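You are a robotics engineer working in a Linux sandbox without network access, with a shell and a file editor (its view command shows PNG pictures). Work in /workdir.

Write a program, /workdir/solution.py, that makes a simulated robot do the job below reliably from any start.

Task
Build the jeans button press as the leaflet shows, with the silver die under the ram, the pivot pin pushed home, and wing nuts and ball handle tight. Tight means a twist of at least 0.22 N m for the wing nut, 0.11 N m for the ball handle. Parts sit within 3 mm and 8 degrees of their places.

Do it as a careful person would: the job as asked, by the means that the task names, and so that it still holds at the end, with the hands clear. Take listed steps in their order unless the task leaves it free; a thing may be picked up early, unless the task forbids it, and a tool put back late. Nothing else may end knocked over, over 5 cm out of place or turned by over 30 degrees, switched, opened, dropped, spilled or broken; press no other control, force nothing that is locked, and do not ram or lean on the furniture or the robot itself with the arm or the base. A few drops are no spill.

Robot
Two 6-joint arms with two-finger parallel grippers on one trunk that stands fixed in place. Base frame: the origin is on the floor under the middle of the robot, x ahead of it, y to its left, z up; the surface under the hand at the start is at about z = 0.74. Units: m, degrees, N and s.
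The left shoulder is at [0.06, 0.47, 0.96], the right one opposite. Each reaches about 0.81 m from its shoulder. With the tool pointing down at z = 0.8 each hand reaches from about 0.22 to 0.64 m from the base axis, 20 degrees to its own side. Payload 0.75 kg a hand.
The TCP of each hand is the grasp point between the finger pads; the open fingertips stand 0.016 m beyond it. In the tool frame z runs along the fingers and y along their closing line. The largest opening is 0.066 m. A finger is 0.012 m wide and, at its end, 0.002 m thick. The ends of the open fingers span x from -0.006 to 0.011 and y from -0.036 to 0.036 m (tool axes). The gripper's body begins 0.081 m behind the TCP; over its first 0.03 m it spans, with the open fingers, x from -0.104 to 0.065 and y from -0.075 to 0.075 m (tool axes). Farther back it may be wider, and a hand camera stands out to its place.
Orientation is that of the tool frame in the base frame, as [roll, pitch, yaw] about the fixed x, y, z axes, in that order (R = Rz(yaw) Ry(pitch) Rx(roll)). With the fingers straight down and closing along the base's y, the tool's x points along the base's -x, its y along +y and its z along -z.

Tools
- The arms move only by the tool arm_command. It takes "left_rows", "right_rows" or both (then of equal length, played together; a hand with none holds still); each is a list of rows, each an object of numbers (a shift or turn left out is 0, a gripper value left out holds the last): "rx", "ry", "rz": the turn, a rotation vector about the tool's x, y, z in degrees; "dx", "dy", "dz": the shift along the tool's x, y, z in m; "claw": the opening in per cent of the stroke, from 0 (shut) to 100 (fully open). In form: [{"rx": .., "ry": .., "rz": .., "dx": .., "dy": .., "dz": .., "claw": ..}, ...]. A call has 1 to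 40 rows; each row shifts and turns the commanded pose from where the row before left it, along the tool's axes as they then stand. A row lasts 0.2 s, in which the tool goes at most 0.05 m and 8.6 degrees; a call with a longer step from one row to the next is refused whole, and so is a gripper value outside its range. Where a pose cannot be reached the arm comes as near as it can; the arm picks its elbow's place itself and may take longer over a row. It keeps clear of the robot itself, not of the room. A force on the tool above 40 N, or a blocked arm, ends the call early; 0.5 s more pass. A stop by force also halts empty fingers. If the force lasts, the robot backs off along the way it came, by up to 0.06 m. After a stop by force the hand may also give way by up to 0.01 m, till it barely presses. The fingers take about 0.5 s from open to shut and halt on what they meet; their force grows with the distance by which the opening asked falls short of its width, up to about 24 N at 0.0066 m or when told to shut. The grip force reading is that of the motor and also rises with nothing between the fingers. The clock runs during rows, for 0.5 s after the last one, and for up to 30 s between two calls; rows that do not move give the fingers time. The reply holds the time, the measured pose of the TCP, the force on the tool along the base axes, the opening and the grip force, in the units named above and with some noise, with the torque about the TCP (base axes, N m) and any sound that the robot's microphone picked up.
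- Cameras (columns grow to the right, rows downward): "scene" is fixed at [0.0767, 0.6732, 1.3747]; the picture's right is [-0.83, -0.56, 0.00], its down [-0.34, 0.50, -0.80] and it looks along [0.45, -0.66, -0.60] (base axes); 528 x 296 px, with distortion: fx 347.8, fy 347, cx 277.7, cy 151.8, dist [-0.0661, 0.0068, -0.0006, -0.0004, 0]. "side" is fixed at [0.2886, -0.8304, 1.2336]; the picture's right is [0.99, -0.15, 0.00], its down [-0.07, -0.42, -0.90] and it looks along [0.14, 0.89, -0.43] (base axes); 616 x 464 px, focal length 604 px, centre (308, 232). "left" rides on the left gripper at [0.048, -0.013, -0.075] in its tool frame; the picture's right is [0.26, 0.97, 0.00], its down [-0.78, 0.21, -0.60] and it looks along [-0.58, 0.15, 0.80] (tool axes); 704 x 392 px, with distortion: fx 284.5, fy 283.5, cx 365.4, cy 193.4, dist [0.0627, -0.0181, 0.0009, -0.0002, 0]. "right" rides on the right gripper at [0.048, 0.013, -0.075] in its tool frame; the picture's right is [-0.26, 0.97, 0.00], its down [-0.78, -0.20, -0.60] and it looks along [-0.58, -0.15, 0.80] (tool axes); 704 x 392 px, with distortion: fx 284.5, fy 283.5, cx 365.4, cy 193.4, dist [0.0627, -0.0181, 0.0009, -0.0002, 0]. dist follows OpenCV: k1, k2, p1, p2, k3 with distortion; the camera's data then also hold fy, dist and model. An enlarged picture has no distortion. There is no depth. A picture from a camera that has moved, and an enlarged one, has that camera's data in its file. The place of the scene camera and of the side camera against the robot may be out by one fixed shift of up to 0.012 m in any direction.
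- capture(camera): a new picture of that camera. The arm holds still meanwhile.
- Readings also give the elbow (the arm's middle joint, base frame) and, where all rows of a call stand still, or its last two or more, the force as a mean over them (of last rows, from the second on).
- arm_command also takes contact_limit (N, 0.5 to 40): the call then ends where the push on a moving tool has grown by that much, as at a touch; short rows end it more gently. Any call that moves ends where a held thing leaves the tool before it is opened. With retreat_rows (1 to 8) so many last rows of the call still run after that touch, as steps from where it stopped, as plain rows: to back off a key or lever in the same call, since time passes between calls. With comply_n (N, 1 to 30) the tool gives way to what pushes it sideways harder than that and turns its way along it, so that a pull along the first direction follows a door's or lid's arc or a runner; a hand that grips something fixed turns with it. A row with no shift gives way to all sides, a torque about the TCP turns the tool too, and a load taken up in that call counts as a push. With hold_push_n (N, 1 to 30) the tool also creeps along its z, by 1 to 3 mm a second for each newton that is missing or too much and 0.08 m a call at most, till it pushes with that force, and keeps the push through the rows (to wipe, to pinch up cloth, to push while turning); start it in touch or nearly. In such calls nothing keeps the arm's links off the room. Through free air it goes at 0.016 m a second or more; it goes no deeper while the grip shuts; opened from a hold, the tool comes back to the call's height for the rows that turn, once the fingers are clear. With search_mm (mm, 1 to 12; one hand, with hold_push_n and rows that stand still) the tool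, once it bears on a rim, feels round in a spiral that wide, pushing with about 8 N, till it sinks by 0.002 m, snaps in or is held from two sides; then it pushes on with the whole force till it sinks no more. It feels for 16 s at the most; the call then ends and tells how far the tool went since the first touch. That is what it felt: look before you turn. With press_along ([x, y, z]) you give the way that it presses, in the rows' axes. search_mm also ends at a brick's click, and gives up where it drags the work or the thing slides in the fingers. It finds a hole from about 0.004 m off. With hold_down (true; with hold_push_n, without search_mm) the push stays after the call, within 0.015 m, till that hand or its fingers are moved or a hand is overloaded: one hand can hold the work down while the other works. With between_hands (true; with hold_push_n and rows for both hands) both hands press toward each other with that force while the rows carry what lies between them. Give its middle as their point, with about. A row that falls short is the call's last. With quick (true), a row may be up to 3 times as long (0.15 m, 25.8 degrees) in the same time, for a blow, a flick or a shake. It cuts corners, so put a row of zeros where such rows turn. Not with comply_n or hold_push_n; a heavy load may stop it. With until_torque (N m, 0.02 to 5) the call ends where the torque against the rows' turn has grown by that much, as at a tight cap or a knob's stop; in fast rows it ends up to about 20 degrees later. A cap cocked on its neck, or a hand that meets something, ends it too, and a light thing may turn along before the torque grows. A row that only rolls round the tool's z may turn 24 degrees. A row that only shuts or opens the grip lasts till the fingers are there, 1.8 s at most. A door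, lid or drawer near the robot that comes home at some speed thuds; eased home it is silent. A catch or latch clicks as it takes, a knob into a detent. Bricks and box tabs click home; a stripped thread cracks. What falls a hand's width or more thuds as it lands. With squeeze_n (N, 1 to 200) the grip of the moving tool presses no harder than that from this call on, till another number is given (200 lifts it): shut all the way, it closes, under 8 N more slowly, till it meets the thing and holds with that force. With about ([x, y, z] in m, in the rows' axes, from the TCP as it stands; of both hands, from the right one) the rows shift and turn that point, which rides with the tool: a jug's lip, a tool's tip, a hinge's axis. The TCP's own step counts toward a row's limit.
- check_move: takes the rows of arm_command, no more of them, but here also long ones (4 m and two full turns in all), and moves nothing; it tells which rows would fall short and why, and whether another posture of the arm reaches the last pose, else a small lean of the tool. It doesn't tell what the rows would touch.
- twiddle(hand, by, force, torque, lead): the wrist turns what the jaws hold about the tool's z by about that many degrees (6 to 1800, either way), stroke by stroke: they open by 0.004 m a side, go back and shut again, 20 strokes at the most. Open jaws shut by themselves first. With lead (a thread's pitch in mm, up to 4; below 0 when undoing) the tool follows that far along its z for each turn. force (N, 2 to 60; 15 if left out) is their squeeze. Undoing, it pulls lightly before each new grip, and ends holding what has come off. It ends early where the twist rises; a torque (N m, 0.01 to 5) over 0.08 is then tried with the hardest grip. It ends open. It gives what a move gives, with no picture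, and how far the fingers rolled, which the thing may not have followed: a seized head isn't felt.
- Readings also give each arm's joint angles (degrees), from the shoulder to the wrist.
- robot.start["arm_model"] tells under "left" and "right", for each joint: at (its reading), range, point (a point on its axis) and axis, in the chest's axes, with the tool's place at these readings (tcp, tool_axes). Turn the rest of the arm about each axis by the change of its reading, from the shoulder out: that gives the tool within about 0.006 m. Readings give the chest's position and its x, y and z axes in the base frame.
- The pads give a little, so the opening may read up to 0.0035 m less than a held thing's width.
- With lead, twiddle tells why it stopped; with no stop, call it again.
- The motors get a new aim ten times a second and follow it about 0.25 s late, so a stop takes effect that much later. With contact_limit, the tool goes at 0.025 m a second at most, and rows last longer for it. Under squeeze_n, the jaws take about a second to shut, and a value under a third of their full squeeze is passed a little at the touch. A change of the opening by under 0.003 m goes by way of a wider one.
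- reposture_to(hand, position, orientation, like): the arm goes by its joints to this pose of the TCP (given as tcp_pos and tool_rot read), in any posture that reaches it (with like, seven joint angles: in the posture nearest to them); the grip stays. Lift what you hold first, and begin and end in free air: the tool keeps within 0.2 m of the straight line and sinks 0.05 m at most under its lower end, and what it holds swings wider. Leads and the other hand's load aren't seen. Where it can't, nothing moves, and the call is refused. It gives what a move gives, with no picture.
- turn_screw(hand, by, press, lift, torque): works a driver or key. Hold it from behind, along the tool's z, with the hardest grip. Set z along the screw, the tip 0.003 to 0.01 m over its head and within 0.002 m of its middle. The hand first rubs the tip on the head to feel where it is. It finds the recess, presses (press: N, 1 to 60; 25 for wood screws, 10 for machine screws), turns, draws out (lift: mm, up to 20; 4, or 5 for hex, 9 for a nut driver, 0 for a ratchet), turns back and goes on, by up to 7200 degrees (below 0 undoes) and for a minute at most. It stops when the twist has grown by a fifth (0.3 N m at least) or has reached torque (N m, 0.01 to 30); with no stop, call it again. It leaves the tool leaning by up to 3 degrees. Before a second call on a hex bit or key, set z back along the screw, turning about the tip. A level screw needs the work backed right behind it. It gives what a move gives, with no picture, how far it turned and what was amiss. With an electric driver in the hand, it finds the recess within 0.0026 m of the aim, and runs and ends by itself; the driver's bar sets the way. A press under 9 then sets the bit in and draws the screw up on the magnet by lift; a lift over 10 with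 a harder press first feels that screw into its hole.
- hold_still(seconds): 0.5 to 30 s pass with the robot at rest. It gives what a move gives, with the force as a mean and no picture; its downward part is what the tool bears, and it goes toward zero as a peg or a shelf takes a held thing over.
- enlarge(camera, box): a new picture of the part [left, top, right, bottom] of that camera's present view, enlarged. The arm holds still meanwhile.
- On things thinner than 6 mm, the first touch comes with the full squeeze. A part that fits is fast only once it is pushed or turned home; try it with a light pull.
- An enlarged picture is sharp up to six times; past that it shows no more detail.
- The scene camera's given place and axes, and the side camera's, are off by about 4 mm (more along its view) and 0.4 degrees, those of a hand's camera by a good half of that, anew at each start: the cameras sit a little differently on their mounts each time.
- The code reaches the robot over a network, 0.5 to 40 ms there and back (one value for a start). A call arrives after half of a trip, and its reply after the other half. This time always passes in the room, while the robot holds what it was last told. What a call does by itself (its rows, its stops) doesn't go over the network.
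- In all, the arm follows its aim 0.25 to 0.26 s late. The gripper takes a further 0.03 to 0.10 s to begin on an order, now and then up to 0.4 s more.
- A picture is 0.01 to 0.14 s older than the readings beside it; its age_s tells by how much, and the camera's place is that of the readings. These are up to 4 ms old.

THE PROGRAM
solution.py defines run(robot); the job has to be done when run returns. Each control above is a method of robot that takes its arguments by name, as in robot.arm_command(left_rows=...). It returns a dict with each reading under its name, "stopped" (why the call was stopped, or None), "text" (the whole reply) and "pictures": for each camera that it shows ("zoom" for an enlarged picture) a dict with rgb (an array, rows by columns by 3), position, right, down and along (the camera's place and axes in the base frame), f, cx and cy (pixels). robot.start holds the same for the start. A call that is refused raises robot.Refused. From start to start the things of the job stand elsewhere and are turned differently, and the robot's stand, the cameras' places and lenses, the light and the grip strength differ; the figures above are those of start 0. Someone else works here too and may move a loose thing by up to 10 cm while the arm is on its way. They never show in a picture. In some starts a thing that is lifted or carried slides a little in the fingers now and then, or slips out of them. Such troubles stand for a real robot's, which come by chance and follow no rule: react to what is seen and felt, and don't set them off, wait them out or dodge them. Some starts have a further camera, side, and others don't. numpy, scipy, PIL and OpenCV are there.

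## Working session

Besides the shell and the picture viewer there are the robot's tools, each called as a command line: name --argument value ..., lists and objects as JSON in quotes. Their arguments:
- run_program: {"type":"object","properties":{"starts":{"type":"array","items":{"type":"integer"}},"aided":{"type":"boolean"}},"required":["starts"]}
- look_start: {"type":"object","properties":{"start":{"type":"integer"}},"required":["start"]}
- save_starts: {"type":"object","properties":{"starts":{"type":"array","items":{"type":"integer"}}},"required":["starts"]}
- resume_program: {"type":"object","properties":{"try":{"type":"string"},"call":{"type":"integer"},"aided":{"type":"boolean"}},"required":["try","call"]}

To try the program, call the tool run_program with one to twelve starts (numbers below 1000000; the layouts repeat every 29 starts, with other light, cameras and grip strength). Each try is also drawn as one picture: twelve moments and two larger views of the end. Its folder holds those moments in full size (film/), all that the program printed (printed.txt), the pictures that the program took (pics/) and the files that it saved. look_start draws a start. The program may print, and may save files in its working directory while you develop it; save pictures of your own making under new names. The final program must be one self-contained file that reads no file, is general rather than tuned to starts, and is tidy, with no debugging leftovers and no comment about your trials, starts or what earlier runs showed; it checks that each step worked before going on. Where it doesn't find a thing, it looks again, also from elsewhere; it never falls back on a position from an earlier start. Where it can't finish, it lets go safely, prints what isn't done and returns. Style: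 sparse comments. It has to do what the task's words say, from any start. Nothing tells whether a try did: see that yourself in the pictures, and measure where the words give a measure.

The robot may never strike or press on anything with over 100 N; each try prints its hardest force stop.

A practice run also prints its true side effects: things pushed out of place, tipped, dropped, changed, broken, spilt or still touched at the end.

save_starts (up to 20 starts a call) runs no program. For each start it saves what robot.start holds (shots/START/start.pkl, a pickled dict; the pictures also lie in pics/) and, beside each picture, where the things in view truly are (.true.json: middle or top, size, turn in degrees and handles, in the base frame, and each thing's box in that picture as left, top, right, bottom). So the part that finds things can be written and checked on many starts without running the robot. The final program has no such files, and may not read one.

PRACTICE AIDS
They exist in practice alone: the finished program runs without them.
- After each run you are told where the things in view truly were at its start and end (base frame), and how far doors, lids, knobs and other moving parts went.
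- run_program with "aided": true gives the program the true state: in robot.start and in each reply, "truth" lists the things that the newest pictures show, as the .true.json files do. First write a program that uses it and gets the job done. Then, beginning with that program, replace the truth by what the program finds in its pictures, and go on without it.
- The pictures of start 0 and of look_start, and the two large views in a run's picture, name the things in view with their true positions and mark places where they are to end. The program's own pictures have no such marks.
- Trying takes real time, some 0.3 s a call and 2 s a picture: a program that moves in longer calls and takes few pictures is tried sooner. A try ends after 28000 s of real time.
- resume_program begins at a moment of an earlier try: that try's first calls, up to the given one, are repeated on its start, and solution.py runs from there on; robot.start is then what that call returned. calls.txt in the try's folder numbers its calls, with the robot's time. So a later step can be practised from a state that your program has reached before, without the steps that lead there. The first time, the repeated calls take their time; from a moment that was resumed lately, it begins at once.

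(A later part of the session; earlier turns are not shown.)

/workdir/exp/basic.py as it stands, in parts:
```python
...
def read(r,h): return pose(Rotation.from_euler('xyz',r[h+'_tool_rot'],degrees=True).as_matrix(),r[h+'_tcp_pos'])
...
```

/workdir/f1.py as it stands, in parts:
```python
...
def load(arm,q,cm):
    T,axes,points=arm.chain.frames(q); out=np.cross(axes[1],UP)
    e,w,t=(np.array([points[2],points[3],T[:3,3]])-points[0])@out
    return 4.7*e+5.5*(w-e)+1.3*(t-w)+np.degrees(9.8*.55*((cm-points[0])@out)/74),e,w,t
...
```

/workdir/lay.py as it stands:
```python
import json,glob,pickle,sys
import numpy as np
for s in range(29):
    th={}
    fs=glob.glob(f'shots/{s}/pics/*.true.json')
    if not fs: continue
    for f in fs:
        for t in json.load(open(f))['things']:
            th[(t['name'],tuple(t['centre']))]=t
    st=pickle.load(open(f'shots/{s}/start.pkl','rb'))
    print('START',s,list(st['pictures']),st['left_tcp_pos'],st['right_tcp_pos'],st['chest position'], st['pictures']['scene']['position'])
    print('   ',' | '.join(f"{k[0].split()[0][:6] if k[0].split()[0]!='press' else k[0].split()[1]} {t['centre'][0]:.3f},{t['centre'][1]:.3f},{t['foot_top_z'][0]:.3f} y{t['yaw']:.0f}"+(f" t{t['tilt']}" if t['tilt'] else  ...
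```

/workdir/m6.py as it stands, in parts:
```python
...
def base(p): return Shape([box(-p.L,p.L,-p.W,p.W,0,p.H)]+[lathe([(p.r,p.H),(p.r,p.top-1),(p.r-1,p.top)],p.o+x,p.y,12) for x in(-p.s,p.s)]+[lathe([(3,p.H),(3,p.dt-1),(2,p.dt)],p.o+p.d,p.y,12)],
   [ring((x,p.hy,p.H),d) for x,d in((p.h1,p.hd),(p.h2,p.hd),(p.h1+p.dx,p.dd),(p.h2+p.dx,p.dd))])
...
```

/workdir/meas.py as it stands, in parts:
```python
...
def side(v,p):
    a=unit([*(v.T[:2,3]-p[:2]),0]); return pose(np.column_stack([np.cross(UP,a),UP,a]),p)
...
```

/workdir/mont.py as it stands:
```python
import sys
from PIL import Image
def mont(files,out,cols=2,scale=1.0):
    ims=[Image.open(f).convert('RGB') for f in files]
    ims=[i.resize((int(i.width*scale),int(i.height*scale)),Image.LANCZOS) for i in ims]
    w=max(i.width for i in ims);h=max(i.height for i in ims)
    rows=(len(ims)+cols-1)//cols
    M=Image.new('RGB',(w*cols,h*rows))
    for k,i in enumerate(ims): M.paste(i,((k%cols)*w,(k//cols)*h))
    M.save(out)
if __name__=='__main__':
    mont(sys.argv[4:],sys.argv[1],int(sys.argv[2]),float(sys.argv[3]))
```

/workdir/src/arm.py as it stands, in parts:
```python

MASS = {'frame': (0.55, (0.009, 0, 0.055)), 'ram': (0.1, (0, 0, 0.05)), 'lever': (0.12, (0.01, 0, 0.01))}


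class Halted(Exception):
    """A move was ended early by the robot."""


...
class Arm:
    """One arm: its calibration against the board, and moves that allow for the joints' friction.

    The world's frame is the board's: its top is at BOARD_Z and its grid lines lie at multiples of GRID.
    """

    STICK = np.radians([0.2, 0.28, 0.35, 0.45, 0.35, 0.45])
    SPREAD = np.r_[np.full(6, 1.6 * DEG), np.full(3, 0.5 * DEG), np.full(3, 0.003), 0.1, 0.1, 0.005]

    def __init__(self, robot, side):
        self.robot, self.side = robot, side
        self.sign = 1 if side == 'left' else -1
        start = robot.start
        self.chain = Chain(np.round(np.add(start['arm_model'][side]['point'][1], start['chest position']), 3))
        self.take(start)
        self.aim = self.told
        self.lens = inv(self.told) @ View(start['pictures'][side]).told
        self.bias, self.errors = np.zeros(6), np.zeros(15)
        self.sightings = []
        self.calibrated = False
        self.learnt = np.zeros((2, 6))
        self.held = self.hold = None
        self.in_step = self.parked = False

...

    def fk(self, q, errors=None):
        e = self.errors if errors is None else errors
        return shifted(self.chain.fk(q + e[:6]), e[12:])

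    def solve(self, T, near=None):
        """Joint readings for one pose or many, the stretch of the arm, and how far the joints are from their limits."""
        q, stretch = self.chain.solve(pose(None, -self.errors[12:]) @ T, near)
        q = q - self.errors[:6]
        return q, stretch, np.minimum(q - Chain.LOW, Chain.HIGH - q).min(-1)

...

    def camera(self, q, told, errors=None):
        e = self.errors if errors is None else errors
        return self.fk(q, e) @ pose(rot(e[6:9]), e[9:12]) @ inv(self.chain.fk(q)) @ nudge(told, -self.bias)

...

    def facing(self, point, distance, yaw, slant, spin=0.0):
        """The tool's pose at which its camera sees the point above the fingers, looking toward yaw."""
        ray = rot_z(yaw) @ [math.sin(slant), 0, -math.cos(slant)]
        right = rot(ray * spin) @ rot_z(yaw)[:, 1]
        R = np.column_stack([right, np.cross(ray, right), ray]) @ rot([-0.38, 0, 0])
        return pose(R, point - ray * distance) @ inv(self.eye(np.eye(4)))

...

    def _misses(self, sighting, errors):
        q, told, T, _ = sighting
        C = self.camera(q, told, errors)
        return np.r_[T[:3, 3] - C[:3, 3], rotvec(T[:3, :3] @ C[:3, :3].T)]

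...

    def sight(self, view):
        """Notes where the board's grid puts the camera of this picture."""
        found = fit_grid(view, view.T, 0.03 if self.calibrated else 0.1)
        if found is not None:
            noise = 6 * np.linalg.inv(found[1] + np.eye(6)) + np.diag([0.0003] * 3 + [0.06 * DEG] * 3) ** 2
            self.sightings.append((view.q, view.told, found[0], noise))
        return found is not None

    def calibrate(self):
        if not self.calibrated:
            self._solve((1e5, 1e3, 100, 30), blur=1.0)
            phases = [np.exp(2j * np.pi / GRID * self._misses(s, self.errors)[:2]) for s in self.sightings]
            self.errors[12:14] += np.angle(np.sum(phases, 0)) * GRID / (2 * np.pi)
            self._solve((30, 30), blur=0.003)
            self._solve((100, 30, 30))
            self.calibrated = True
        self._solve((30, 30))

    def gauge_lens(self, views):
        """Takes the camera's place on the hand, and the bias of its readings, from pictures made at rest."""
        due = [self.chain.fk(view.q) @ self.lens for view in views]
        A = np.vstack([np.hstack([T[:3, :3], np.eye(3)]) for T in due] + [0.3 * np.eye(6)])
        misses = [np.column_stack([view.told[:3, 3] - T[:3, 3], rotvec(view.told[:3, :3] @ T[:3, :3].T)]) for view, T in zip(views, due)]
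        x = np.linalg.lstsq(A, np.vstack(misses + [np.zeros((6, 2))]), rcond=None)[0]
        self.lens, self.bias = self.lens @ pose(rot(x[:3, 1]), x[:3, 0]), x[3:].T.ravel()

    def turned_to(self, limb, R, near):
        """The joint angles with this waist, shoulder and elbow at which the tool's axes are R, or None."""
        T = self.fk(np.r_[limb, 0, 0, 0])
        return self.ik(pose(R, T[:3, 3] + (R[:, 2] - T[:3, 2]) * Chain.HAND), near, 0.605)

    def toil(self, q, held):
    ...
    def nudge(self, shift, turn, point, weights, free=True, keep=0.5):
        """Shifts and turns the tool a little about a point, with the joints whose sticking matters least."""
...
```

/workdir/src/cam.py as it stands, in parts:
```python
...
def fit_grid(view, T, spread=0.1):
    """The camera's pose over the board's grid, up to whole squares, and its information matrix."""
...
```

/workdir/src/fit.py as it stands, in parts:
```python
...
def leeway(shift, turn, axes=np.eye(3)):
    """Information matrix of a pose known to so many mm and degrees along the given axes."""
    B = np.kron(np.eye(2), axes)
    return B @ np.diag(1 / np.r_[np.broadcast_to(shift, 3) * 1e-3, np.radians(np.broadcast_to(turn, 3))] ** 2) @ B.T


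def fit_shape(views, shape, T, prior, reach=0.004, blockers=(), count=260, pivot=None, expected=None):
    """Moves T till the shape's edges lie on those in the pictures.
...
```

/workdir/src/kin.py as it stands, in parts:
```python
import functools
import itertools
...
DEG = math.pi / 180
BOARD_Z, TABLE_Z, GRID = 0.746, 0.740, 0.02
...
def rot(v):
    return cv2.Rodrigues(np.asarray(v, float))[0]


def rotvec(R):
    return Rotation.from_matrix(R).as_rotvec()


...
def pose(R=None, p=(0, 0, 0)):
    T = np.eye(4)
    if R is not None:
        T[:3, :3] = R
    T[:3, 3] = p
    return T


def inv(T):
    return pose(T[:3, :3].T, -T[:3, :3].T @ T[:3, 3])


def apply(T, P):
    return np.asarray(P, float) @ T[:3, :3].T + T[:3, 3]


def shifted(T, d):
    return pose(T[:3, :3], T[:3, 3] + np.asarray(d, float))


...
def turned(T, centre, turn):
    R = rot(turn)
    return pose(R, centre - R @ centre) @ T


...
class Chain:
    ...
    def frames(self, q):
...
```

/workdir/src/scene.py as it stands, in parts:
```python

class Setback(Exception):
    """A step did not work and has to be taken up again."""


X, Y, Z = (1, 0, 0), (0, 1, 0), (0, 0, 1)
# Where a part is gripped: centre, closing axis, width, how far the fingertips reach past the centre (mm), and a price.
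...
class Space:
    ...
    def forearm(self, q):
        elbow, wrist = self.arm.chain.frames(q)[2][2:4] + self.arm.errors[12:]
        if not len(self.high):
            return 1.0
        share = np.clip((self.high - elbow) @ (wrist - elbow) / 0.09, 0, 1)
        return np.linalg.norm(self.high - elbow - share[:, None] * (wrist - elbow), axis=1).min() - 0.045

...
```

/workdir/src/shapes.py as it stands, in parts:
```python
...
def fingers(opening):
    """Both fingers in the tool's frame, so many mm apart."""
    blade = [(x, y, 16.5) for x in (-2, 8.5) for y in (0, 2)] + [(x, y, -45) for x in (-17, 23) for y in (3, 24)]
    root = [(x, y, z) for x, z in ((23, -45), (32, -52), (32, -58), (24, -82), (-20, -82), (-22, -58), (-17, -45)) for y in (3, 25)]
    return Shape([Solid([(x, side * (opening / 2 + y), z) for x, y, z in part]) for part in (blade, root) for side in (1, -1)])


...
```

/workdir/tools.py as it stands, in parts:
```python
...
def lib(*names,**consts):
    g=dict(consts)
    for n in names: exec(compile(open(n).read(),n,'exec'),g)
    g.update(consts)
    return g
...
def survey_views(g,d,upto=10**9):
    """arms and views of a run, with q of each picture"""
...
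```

View /workdir/tmp/ov.png

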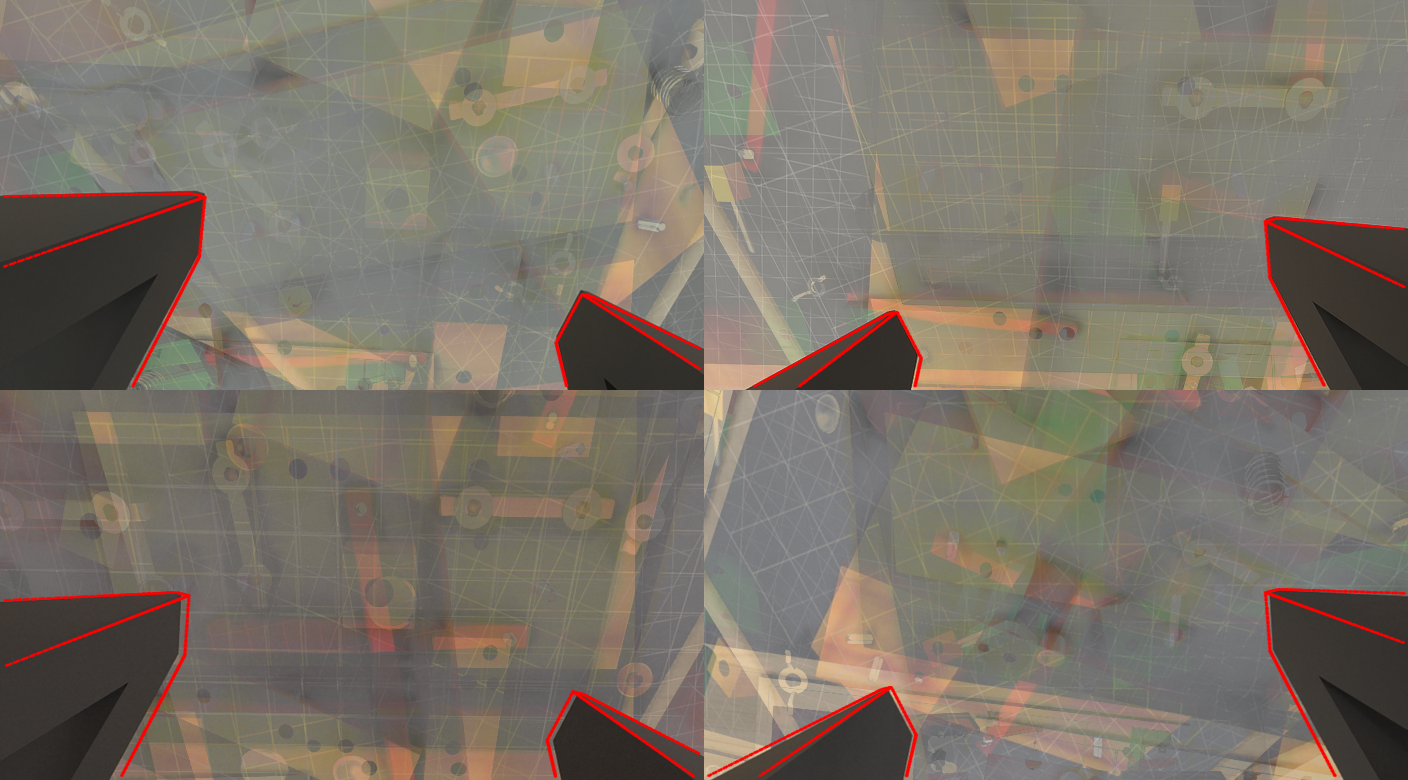

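```bash
cd /workdir && cp -r src src_034
python - <<'E'
import re
p='/workdir/src/arm.py'; s=open(p).read()
s=s.replace("np.full(3, 0.003), 0.1, 0.1, 0.005]","np.full(3, 0.003), 0.1, 0.1, 0.005, 0.5 * DEG, 0.5 * DEG]")
s=s.replace("""        self.bias, self.errors = np.zeros(6), np.zeros(15)
        self.sightings = []
""","""        self.bias = np.zeros(6)
        self.adopt(np.zeros(17))
        self.sightings, self.tips = [], None
""")
s=s.replace("""    def fk(self, q, errors=None):
        e = self.errors if errors is None else errors
        return shifted(self.chain.fk(q + e[:6]), e[12:])
""","""    def adopt(self, errors):
        \"\"\"Takes these errors of the joints' zeros, the camera's turn and shift, and the arm's own shift and tilt.\"\"\"
        self.errors = errors
        self.mount = pose(rot(errors[6:9]), errors[9:12])
        self.stand = shifted(turned(np.eye(4), self.chain.shoulder, np.r_[errors[15:], 0]), errors[12:15])

    def fk(self, q):
        return self.stand @ self.chain.fk(q + self.errors[:6])
""")
s=s.replace("self.chain.solve(pose(None, -self.errors[12:]) @ T, near)","self.chain.solve(inv(self.stand) @ T, near)")
a=s.index("    def camera(self"); b=s.index("    def facing(")
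s=s[:a]+"""    def camera(self, q, told):
        return self.fk(q) @ self.mount @ inv(self.chain.fk(q)) @ nudge(told, -self.bias)

    def eye(self, tool):
        return tool @ self.mount @ self.lens

"""+s[b:]
a=s.index("    def _misses(self"); b=s.index("    def sight(")
s=s[:a]+'''    def _misses(self, errors):
        """How far the fingertips and the camera's poses are from where these errors put them."""
        self.adopt(errors)
        misses = [(TIPS - apply(self.mount, self.tips)).ravel()]
        for q, told, T, _ in self.sightings:
            C = self.camera(q, told)
            misses.append(np.r_[T[:3, 3] - C[:3, 3], rotvec(T[:3, :3] @ C[:3, :3].T)])
        return np.array(misses)

    def _solve(self, rounds, blur=0.0):
        """Fits the arm's errors to the sightings; blur is the further doubt about their place along the board."""
        errors = self.errors
        slopes = (self._misses(errors)[..., None] - np.stack([self._misses(errors + d * 1e-5) for d in np.eye(len(errors))], -1)) * 1e5
        noises = [np.eye(6) * 0.0003 ** 2] + [noise + np.diag([blur ** 2] * 2 + [0] * 4) for *_, noise in self.sightings]
        for gate in rounds:
            H, pull = np.diag(self.SPREAD ** -2), -errors / self.SPREAD ** 2
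            misses = self._misses(errors)
            misses[1:, :2] = (misses[1:, :2] + GRID / 2) % GRID - GRID / 2
            for miss, noise, J in zip(misses, noises, slopes):
                W = np.linalg.inv(noise)
                W = W / (1 + miss @ W @ miss / gate)
                H, pull = H + J.T @ W @ J, pull + J.T @ W @ miss
            errors = errors + np.linalg.solve(H, pull)
        self.adopt(errors)

    def shift(self, x, y):
        self.adopt(self.errors + np.r_[np.zeros(12), x, y, 0, 0, 0])

'''+s[b:]
a=s.index("    def calibrate(self"); b=s.index("    def gauge_lens(")
s=s[:a]+'''    def calibrate(self, views):
        """Works out the arm's errors, up to whole squares, from pictures of the board made with open fingers."""
        self.gauge_lens(views)
        if sum(self.sight(view) for view in views) < 5:
            raise Setback('the board is not to be seen')
        self._solve((1e5, 1e3, 100, 30), blur=1.0)
        phases = np.exp(2j * np.pi / GRID * self._misses(self.errors)[1:, :2])
        self.shift(*np.angle(phases.sum(0)) * GRID / (2 * np.pi))
        self._solve((30, 30), blur=0.003)
        self._solve((100, 30, 30))
        self._solve((30, 30))

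'''+s[b:]
s=s.replace("found = fit_grid(view, view.T, 0.03 if self.calibrated else 0.1)","found = fit_grid(view, view.T)")
s=s.replace("        self.calibrated = False\n","")
s=s.replace("""x[3:].T.ravel()

""","""x[3:].T.ravel()
        mounted = [copy.copy(view) for view in views if not view.dist.any()]
        for view in mounted:
            view.T, view.blockers = self.lens, []
        self.tips = apply(fit_shape(mounted, fingers(66.5), np.eye(4), leeway(4, 0.4), 0.005, pivot=TIPS.mean(0))[0], TIPS)

""")
s=s.replace('''class Halted(Exception):
    """A move was ended early by the robot."""
''','''TIP = np.array([0.0032, 0, 0.0165])
TIPS = TIP + [(0, 0.033, 0), (0, -0.033, 0)]


class Setback(Exception):
    """A step did not work and has to be taken up again."""


class Halted(Setback):
    """A move was ended early by the robot."""
''').replace("(0.01, 0, 0.01))}\n\n\nTIP","(0.01, 0, 0.01))}\nTIP")
open(p,'w').write(s)
p='/workdir/src/kin.py'; s=open(p).read()
s=s.replace("import functools","import copy\nimport functools"); open(p,'w').write(s)
p='/workdir/src/scene.py'; s=open(p).read()
s=s.replace('''class Setback(Exception):
    """A step did not work and has to be taken up again."""


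''','').replace("elbow, wrist = self.arm.chain.frames(q)[2][2:4] + self.arm.errors[12:]","elbow, wrist = apply(self.arm.stand, self.arm.chain.frames(q)[2][2:4])")
open(p,'w').write(s)
E
cat > h2.py <<'E'
from tools import *
g=lib('src/kin.py','src/cam.py','src/shapes.py','src/fit.py','src/arm.py'); globals().update(g)
import time
for s in (0,1,2,3,4,6,10,12):
    d=f'runs/034_start{s}'; st=pickle.load(open(d+'/state_survey.pkl','rb'))
    arms,views,_,_=survey_views(g,d,st['n'])
    for a,dd in zip(arms.values(),st['arms']):
        t=time.time(); a.calibrate([v for v in views if v.arm is a])
        m=a._misses(a.errors); m[1:,:2]=(m[1:,:2]+.01)%.02-.01
        print(s,a.side[0],len(a.sightings),'dq',np.round(np.degrees(a.errors[:6]),1),'cam',np.round(a.errors[9:12]*1e3,1),np.round(np.degrees(a.errors[6:9]),1),'z',round(a.errors[14]*1e3,1),'tilt',np.round(np.degrees(a.errors[15:]),1),'tip',np.round(m[0,:3]*1e3,1),'rms',np.round(np.sqrt((m[1:,:3]**2).mean(0))*1e3,1),round(time.time()-t,1))
E
python h2.py
```

```text
0 l 12 dq [ 0.3 -0.1 -0.1 -1.2 -0.8 -2.1] cam [-2.6 -1.4 -1.7] [0.2 0.1 0.2] z -0.6 tilt [0. 0.] tip [-0.3  0.2  0.6] rms [0.5 0.9 0.5] 0.8
0 r 12 dq [ 1.1 -0.2  0.1 -3.4  0.5  0.9] cam [ 2.5  0.2 -1.3] [-0.  -0.  -0.3] z 0.2 tilt [-0.1  0.3] tip [-0.1 -0.  -0.6] rms [0.5 0.3 0.3] 0.8
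1 l 12 dq [-0.1  0.1  0.1  0.1  0.5 -2.1] cam [-0.2 -1.5  1.2] [ 0.3 -0.3  0.1] z -0.4 tilt [-0.1 -0.1] tip [-0.2  0.1  0.7] rms [0.3 0.7 0.6] 0.7
1 r 12 dq [-0.2  0.3 -0.   0.7  3.  -4.9] cam [-0.9  0.9  0.4] [-0.2 -0.1 -0.4] z -0.4 tilt [-0.  -0.3] tip [-0.3  0.  -0.6] rms [0.5 0.3 0.3] 0.7
2 l 12 dq [-1.4  0.4 -1.3  3.8 -1.4 -1.2] cam [-0.5 -1.3  1.1] [ 0.3 -0.4  0.3] z -2.5 tilt [0.2 0.2] tip [-0.4  0.   0.5] rms [0.2 1.  0.3] 0.7
2 r 12 dq [-0.5 -0.3 -0.1  1.6  1.8 -0. ] cam [ 1.9 -1.4 -2. ] [-0.  -0.2 -0.4] z -1.0 tilt [0.  0.3] tip [ 0.1 -0.1 -0.6] rms [0.7 0.4 0.5] 0.7
3 l 12 dq [ 0.2 -0.2  0.4 -1.1  0.8 -0.8] cam [-1.8  0.6  3.8] [ 0.1 -0.2  0.3] z -0.0 tilt [ 0.1 -0.1] tip [-0.3  0.2  0.5] rms [0.5 1.  0.4] 0.7
3 r 12 dq [ 0.7 -0.1  0.6 -2.6  1.1  1.8] cam [-0.7 -0.4  0.3] [ 0.1  0.1 -0.1] z 0.5 tilt [-0.1 -0.1] tip [ 0.1 -0.1 -0.6] rms [0.2 0.4 0.3] 0.7
4 l 12 dq [ 0.7  1.  -0.4 -2.7  1.9 -2.1] cam [-1.8  1.9  1.2] [ 0.  -0.5  0.1] z 0.1 tilt [-0.2 -0.7] tip [-0.2  0.1  0.5] rms [0.6 0.7 0.6] 0.8
4 r 12 dq [-0.8  0.  -0.1  2.5 -0.6  2.2] cam [-2.4 -2.1  0.5] [ 0.  -0.2 -0.1] z -0.8 tilt [ 0.2 -0. ] tip [ 0.  -0.  -0.5] rms [0.6 0.5 0.3] 0.8
6 l 11 dq [-1.  -0.2 -0.4  3.3  0.3  1.9] cam [-1.9 -1.9 -2.1] [ 0.2 -0.1  0.3] z -1.1 tilt [0.3 0.3] tip [-0.2  0.1  0.6] rms [0.9 3.  0.7] 0.7
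6 r 12 dq [ 0.4  0.1  0.6 -1.1  0.4 -1.6] cam [ 2.   0.4 -0.3] [-0.2 -0.  -0.3] z -0.1 tilt [-0.1 -0.5] tip [ 0.1 -0.1 -0.6] rms [0.6 0.3 0.3] 0.7
10 l 12 dq [-1.4  0.6 -0.6  4.2 -0.3 -0.3] cam [ 2.9 -2.  -2. ] [0.1 0.  0.2] z -1.6 tilt [ 0.3 -0.5] tip [-0.1  0.1  0.6] rms [0.4 0.9 0.4] 0.7
10 r 11 dq [ 0.6  0.2 -0.  -2.   1.7  0.7] cam [ 2.5 -2.6 -0.4] [-0.1 -0.2 -0.1] z -0.3 tilt [-0.1 -0.2] tip [-0.  -0.1 -0.5] rms [0.4 0.2 0.2] 0.8
12 l 12 dq [-0.9 -0.   0.1  2.6  0.6  1.4] cam [-2.6  1.3 -0.4] [-0.  -0.1  0.2] z -0.3 tilt [ 0.3 -0.1] tip [-0.3  0.1  0.5] rms [0.7 0.9 0.5] 0.7
12 r 12 dq [ 0.1 -0.6  0.  -0.3  0.5  4.1] cam [-0.6 -1.6 -1.9] [-0.1 -0.1  0.1] z -1.4 tilt [-0.   0.5] tip [ 0.  -0.1 -0.6] rms [0.4 0.4 0.3] 0.7
```

```bash
cd /workdir && python - <<'E'
p='/workdir/src/arm.py'; s=open(p).read()
s=s.replace("TIPS = TIP + [(0, 0.033, 0), (0, -0.033, 0)]\n","")
s=s.replace("misses = [(TIPS - apply(self.mount, self.tips)).ravel()]","misses = [np.r_[TIP - apply(self.mount, self.tip), 0, 0, 0]]")
s=s.replace("self.sightings, self.tips = [], None","self.sightings, self.tip = [], TIP")
s=s.replace("self.tips = apply(fit_shape(mounted, fingers(66.5), np.eye(4), leeway(4, 0.4), 0.005, pivot=TIPS.mean(0))[0], TIPS)","self.tip = apply(fit_shape(mounted, fingers(66.5), np.eye(4), leeway(4, 0.4), 0.005, pivot=TIP)[0], TIP)")
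s=s.replace("noises = [np.eye(6) * 0.0003 ** 2]","noises = [np.eye(6) * 0.00025 ** 2]")
open(p,'w').write(s)
E
python h2.py | cut -c1-170 | head -8; python lay.py 2>/dev/null | head -30; python - <<'E'
import pickle,numpy as np
from mont import mont
mont([f'/workdir/shots/{s}/pics/000_scene.png' for s in range(12)],'/workdir/tmp/m.png',3,1.0)
E
```

```text
0 l 12 dq [ 0.3 -0.1 -0.1 -1.2 -0.8 -1.8] cam [-2.6 -1.4 -1.7] [ 0.2  0.1 -0.1] z -0.6 tilt [0.1 0. ] tip [-0.2  0.2 -0.1] rms [0.5 0.9 0.5] 0.8
0 r 12 dq [ 1.1 -0.2  0.1 -3.4  0.5  0.6] cam [ 2.5  0.2 -1.3] [-0. -0.  0.] z 0.2 tilt [-0.2  0.3] tip [-0.2 -0.1 -0.1] rms [0.5 0.3 0.3] 0.9
1 l 12 dq [-0.1  0.1  0.1  0.1  0.5 -1.8] cam [-0.2 -1.5  1.2] [ 0.3 -0.3 -0.1] z -0.4 tilt [-0.  -0.1] tip [-0.   0.2  0. ] rms [0.3 0.7 0.6] 0.7
1 r 12 dq [-0.2  0.3 -0.   0.7  3.  -4.8] cam [-0.9  0.9  0.4] [-0.2 -0.1 -0.5] z -0.5 tilt [-0.  -0.3] tip [-0.3  0.  -0. ] rms [0.5 0.3 0.3] 0.8
2 l 12 dq [-1.4  0.4 -1.3  3.8 -1.4 -0.8] cam [-0.5 -1.3  1.1] [ 0.2 -0.4 -0.1] z -2.5 tilt [0.2 0.2] tip [-0.2  0.  -0.1] rms [0.2 1.  0.3] 0.8
2 r 12 dq [-0.5 -0.3 -0.1  1.6  1.8 -0.4] cam [ 1.9 -1.4 -2. ] [-0.  -0.2 -0.1] z -1.0 tilt [0.  0.3] tip [-0.  -0.1 -0.1] rms [0.7 0.4 0.5] 1.2
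3 l 12 dq [ 0.2 -0.2  0.4 -1.1  0.8 -0.4] cam [-1.7  0.6  3.8] [ 0.1 -0.2  0. ] z -0.0 tilt [ 0.1 -0.1] tip [-0.2  0.2 -0. ] rms [0.5 1.  0.4] 0.8
3 r 12 dq [ 0.7 -0.1  0.6 -2.6  1.1  1.5] cam [-0.7 -0.4  0.3] [0.1 0.1 0.1] z 0.4 tilt [-0.1 -0.1] tip [ 0.  -0.2  0. ] rms [0.2 0.4 0.3] 0.7
START 0 ['scene', 'right', 'left', 'side'] [0.2841, 0.0607, 1.0585] [0.3782, -0.2474, 1.007] [0.0, 0.0001, 0.9599] [0.0767 0.6732 1.3747]
    ball 0.613,-0.348,0.746 y122 | button 0.568,0.231,0.746 y135 | eyelet 0.286,-0.073,0.746 y-98 | grey 0.482,-0.020,0.740 y-90 | pivot 0.378,-0.210,0.746 y-90 t90 | base 0.479,-0.020,0.746 y-90 | frame 0.456,-0.292,0.746 y91 | lever 0.614,-0.109,0.746 y-105 | ram 0.350,0.357,0.740 y77 | return 0.535,0.317,0.746 y120 | rivet 0.408,0.153,0.746 y6 | washer 0.322,0.025,0.754 y-90 | washer 0.322,0.075,0.754 y-90 | wing 0.329,0.139,0.746 y107 | wing 0.581,0.037,0.746 y42
START 1 ['scene', 'right', 'left', 'side'] [0.3414, 0.0936, 1.0301] [0.3408, -0.2429, 1.0369] [0.0001, 0.0, 0.96] [ 0.2671 -0.784   1.3807]
    ball 0.581,-0.247,0.746 y165 | button 0.413,0.170,0.746 y-73 | eyelet 0.339,0.063,0.746 y146 | grey 0.532,-0.070,0.740 y-90 | pivot 0.428,-0.260,0.746 y-90 t90 | base 0.529,-0.070,0.746 y-90 | frame 0.491,-0.358,0.746 y162 | lever 0.647,-0.057,0.746 y-67 | ram 0.663,0.195,0.746 y-29 | return 0.588,0.080,0.746 y-1 | rivet 0.342,0.127,0.746 y-137 | washer 0.372,-0.025,0.754 y-90 | washer 0.372,0.025,0.754 y-90 | wing 0.396,-0.211,0.746 y-163 | wing 0.441,0.000,0.746 y-74
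START 2 ['scene', 'right', 'left', 'side'] [0.3423, 0.0906, 0.9938] [0.3463, -0.2352, 1.0695] [0.0001, -0.0, 0.96] [ 0.285  -0.0433  2.1347]
    ball 0.317,-0.303,0.746 y-42 | button 0.504,0.226,0.746 y164 | eyelet 0.278,0.059,0.746 y173 | grey 0.482,0.030,0.740 y-90 | pivot 0.378,-0.160,0.746 y-90 t90 | base 0.479,0.030,0.746 y-90 | frame 0.593,-0.290,0.746 y164 | lever 0.384,0.028,0.746 y-90 | ram 0.570,-0.096,0.746 y41 | return 0.565,0.152,0.746 y-71 | rivet 0.329,0.285,0.746 y-59 | washer 0.322,0.075,0.754 y-90 | washer 0.322,0.125,0.754 y-90 | wing 0.306,-0.248,0.746 y68 | wing 0.351,0.209,0.746 y70
START 3 ['scene', 'right', 'left', 'side'] [0.3646, 0.205, 1.0473] [0.2787, -0.0797, 1.0802] [0.0001, -0.0, 0.9601] [-0.0191  0.1285  2.0756]
    ball 0.285,-0.123,0.746 y103 | button 0.595,0.118,0.746 y-76 | eyelet 0.554,0.432,0.746 y-85 | grey 0.482,0.130,0.740 y-90 | pivot 0.378,-0.060,0.746 y-90 t90 | base 0.479,0.130,0.746 y-90 | frame 0.547,-0.111,0.746 y170 | lever 0.384,0.128,0.746 y-90 | ram 0.415,0.302,0.746 y3 | return 0.274,0.176,0.746 y129 | rivet 0.293,0.295,0.746 y71 | washer 0.322,0.175,0.754 y-90 | washer 0.322,0.225,0.754 y-90 | wing 0.285,-0.044,0.746 y63 | wing 0.496,-0.262,0.740 y80
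START 4 ['scene', 'right', 'left', 'side'] [0.3531, 0.0095, 0.9602] [0.3265, -0.3705, 1.015] [0.0001, 0.0001, 0.96] [0.1184 0.1899 2.0587]
    ball 0.373,-0.364,0.746 y-155 | button 0.286,0.006,0.746 y-108 | eyelet 0.559,0.041,0.746 y-8 | grey 0.482,-0.120,0.740 y-90 | pivot 0.378,-0.310,0.746 y-90 t90 | base 0.479,-0.120,0.746 y-90 | frame 0.580,-0.312,0.746 y-165 | lever 0.604,-0.112,0.746 y124 | ram 0.656,-0.010,0.746 y79 | return 0.448,0.067,0.746 y140 | rivet 0.342,-0.110,0.746 y119 | washer 0.322,-0.075,0.754 y-90 | washer 0.322,-0.025,0.754 y-90 | wing 0.331,-0.516,0.740 y-27 | wing 0.438,-0.338,0.746 y-20
START 5 ['scene', 'right', 'left', 'side'] [0.4029, 0.5862, 0.9717] [0.3304, -0.4285, 1.0431] [-0.0, 0.0001, 0.9599] [ 0.1524 -0.1197  1.8909]
    ball 0.360,-0.263,0.746 y4 | button 0.286,-0.106,0.746 y83 | eyelet 0.590,0.039,0.746 y-19 | pivot 0.378,-0.310,0.746 y-90 t90 | base 0.479,-0.120,0.746 y-90 | frame 0.537,-0.362,0.746 y-81 | lever 0.372,-0.041,0.746 y-106 | ram 0.517,0.083,0.746 y-55 | return 0.508,0.035,0.746 y-130 | rivet 0.599,0.126,0.744 y-11 t90 | washer 0.322,-0.075,0.754 y-90 | washer 0.322,-0.025,0.754 y-90 | wing 0.280,-0.065,0.746 y-18 | wing 0.429,0.103,0.746 y137
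START 6 ['scene', 'right', 'left', 'side'] [0.3087, 0.1746, 1.0799] [0.2661, -0.1156, 1.074] [-0.0, -0.0001, 0.96] [0.3188 0.2841 1.7869]
    ball 0.538,-0.163,0.746 y39 | button 0.388,0.393,0.738 y180 t90 | eyelet 0.659,0.278,0.746 y78 | grey 0.532,0.030,0.740 y-90 | pivot 0.428,-0.160,0.746 y-90 t90 | base 0.529,0.030,0.746 y-90 | frame 0.633,-0.218,0.746 y99 | lever 0.448,0.104,0.746 y-92 | ram 0.330,0.251,0.746 y-64 | return 0.376,0.291,0.746 y113 | rivet 0.525,0.240,0.746 y-104 | washer 0.372,0.075,0.754 y-90 | washer 0.372,0.125,0.754 y-90 | wing 0.344,-0.144,0.746 y96 | wing 0.547,-0.381,0.740 y-101
START 7 ['scene', 'right', 'left', 'side'] [0.3745, 0.1861, 1.0138] [0.3306, -0.1275, 1.048] [0.0002, 0.0, 0.9598] [0.3136 0.7187 1.4171]
    ball 0.314,-0.310,0.740 y38 t180 | button 0.460,0.243,0.746 y-143 | button 0.773,0.079,0.740 y-94 | eyelet 0.559,0.313,0.746 y77 | grey 0.432,0.080,0.740 y-90 | pivot 0.328,-0.110,0.746 y-90 t90 | base 0.429,0.080,0.746 y-90 | frame 0.475,-0.242,0.746 y151 | lever 0.458,-0.071,0.746 y-178 | ram 0.577,0.110,0.746 y12 | return 0.605,0.268,0.746 y-88 | rivet 0.289,0.383,0.746 y171 | washer 0.272,0.175,0.754 y-90 | wing 0.362,0.244,0.746 y-54 | wing 0.568,-0.008,0.746 y127
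START 8 ['scene', 'right', 'left', 'side'] [0.3376, 0.1068, 1.0395] [0.3071, -0.1771, 1.0615] [0.0001, -0.0001, 0.96] [0.0997 0.3562 2.129 ]
    ball 0.284,-0.406,0.728 y41 t69 | button 0.612,0.085,0.746 y177 | eyelet 0.598,0.291,0.746 y-51 | grey 0.482,0.030,0.740 y-90 | pivot 0.378,-0.160,0.746 y-90 t90 | base 0.479,0.030,0.746 y-90 | frame 0.557,-0.351,0.740 y26 t3 | lever 0.528,-0.144,0.746 y-179 | ram 0.598,0.184,0.746 y-141 | return 0.372,0.369,0.746 y37 | rivet 0.316,0.225,0.746 y114 | washer 0.322,0.075,0.754 y-90 | washer 0.322,0.125,0.754 y-90 | wing 0.339,-0.305,0.746 y-163 | wing 0.574,-0.100,0.746 y-95
START 9 ['scene', 'right', 'left', 'side'] [0.3415, 0.0946, 1.0228] [0.3741, -0.266, 0.99] [0.0001, -0.0002, 0.9602] [ 0.3193 -0.916   1.2372]
    ball 0.355,-0.280,0.746 y-118 | button 0.373,0.232,0.746 y164 | eyelet 0.567,0.297,0.738 y-1 t90 | grey 0.532,-0.070,0.740 y-90 | pivot 0.428,-0.260,0.746 y-90 t90 | base 0.529,-0.070,0.746 y-90 | frame 0.460,-0.392,0.746 y89 | lever 0.435,-0.050,0.746 y-76 | ram 0.633,0.166,0.746 y14 | return 0.518,0.152,0.746 y-121 | rivet 0.327,0.193,0.746 y31 | washer 0.372,-0.025,0.754 y-90 | washer 0.372,0.025,0.754 y-90 | wing 0.602,-0.380,0.746 y-115 | wing 0.614,0.023,0.746 y-118
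START 10 ['scene', 'right', 'left', 'side'] [0.3191, 0.1538, 1.0597] [0.2765, -0.0885, 1.0684] [-0.0001, 0.0003, 0.9599] [0.0217 1.008  1.5844]
    ball 0.572,-0.368,0.740 y104 | button 0.280,0.294,0.746 y-145 | eyelet 0.466,0.183,0.746 y-21 | grey 0.482,0.030,0.740 y-90 | pivot 0.378,-0.160,0.746 y-90 t90 | base 0.479,0.030,0.746 y-90 | frame 0.609,-0.122,0.746 y71 | lever 0.384,0.028,0.746 y-90 | ram 0.617,0.324,0.746 y-112 | return 0.413,0.340,0.746 y52 | rivet 0.586,0.157,0.746 y179 | washer 0.322,0.075,0.754 y-90 | washer 0.322,0.125,0.754 y-90 | wing 0.294,0.223,0.746 y168 | wing 0.468,-0.147,0.746 y175
START 11 ['scene', 'right', 'left', 'side'] [0.3541, 0.0031, 0.9608] [0.3314, -0.3618, 1.0487] [-0.0001, -0.0, 0.9601] [0.9052 0.0527 1.6165]
    ball 0.307,-0.279,0.746 y1 | button 0.426,0.191,0.743 y-1 t90 | eyelet 0.548,0.230,0.740 y-140 | grey 0.482,-0.120,0.740 y-90 | pivot 0.378,-0.310,0.746 y-90 t90 | base 0.479,-0.120,0.746 y-90 | frame 0.449,-0.447,0.746 y-162 | lever 0.351,-0.088,0.746 y-90 | ram 0.324,0.144,0.746 y67 | return 0.604,-0.062,0.746 y-111 | rivet 0.372,0.040,0.746 y-29 | washer 0.322,-0.075,0.754 y-90 | washer 0.322,-0.025,0.754 y-90 | wing 0.283,-0.175,0.746 y-115 | wing 0.289,-0.004,0.746 y-78
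START 12 ['scene', 'right', 'left', 'side'] [0.3159, 0.161, 1.091] [0.3348, -0.115, 1.0144] [-0.0, 0.0001, 0.9598] [ 0.9785 -0.1856  1.5599]
    ball 0.288,-0.127,0.746 y71 | button 0.669,0.274,0.746 y-168 | eyelet 0.346,0.399,0.746 y1 | grey 0.482,0.130,0.740 y-90 | pivot 0.378,-0.060,0.746 y-90 t90 | base 0.479,0.130,0.746 y-90 | frame 0.419,-0.250,0.740 y76 t2 | lever 0.592,0.182,0.746 y-119 | ram 0.411,0.452,0.746 y113 | return 0.278,0.170,0.746 y-155 | rivet 0.356,0.246,0.746 y-63 | washer 0.322,0.175,0.754 y-90 | washer 0.322,0.225,0.754 y-90 | wing 0.372,0.133,0.746 y6 | wing 0.438,0.343,0.746 y-7
START 13 ['scene', 'right', 'left', 'side'] [0.3505, 0.0475, 0.9614] [0.3433, -0.2394, 1.089] [0.0, -0.0001, 0.96] [ 0.7177 -0.2094  2.1105]
    ball 0.310,-0.205,0.746 y41 | button 0.396,0.010,0.746 y26 | eyelet 0.531,0.245,0.740 y112 | grey 0.482,-0.120,0.740 y-90 | pivot 0.378,-0.310,0.746 y-90 t90 | base 0.479,-0.120,0.746 y-90 | frame 0.591,-0.372,0.746 y-92 | lever 0.384,-0.122,0.746 y-90 | ram 0.409,0.267,0.732 y-1 t86 | return 0.581,0.168,0.746 y-15 | rivet 0.383,0.089,0.746 y146 | washer 0.322,-0.075,0.754 y-90 | washer 0.322,-0.025,0.754 y-90 | wing 0.300,-0.296,0.746 y-42 | wing 0.536,0.116,0.746 y176
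START 14 ['scene', 'right', 'left', 'side'] [0.3763, 0.1818, 0.9866] [0.3303, -0.1274, 1.0092] [0.0001, 0.0, 0.9599] [0.0808 0.27   2.1483]
    ball 0.305,-0.172,0.746 y-126 | button 0.580,0.314,0.746 y-42 | eyelet 0.646,0.257,0.746 y-66 | grey 0.482,0.030,0.740 y-90 | pivot 0.378,-0.160,0.746 y-90 t90 | base 0.479,0.030,0.746 y-90 | frame 0.591,-0.330,0.740 y125 t3 | lever 0.369,0.159,0.746 y-102 | ram 0.391,0.435,0.740 y-54 | return 0.616,0.180,0.746 y24 | rivet 0.644,0.300,0.746 y-110 | washer 0.322,0.075,0.754 y-90 | washer 0.322,0.125,0.754 y-90 | wing 0.372,-0.022,0.746 y171 | wing 0.385,-0.198,0.746 y158
```

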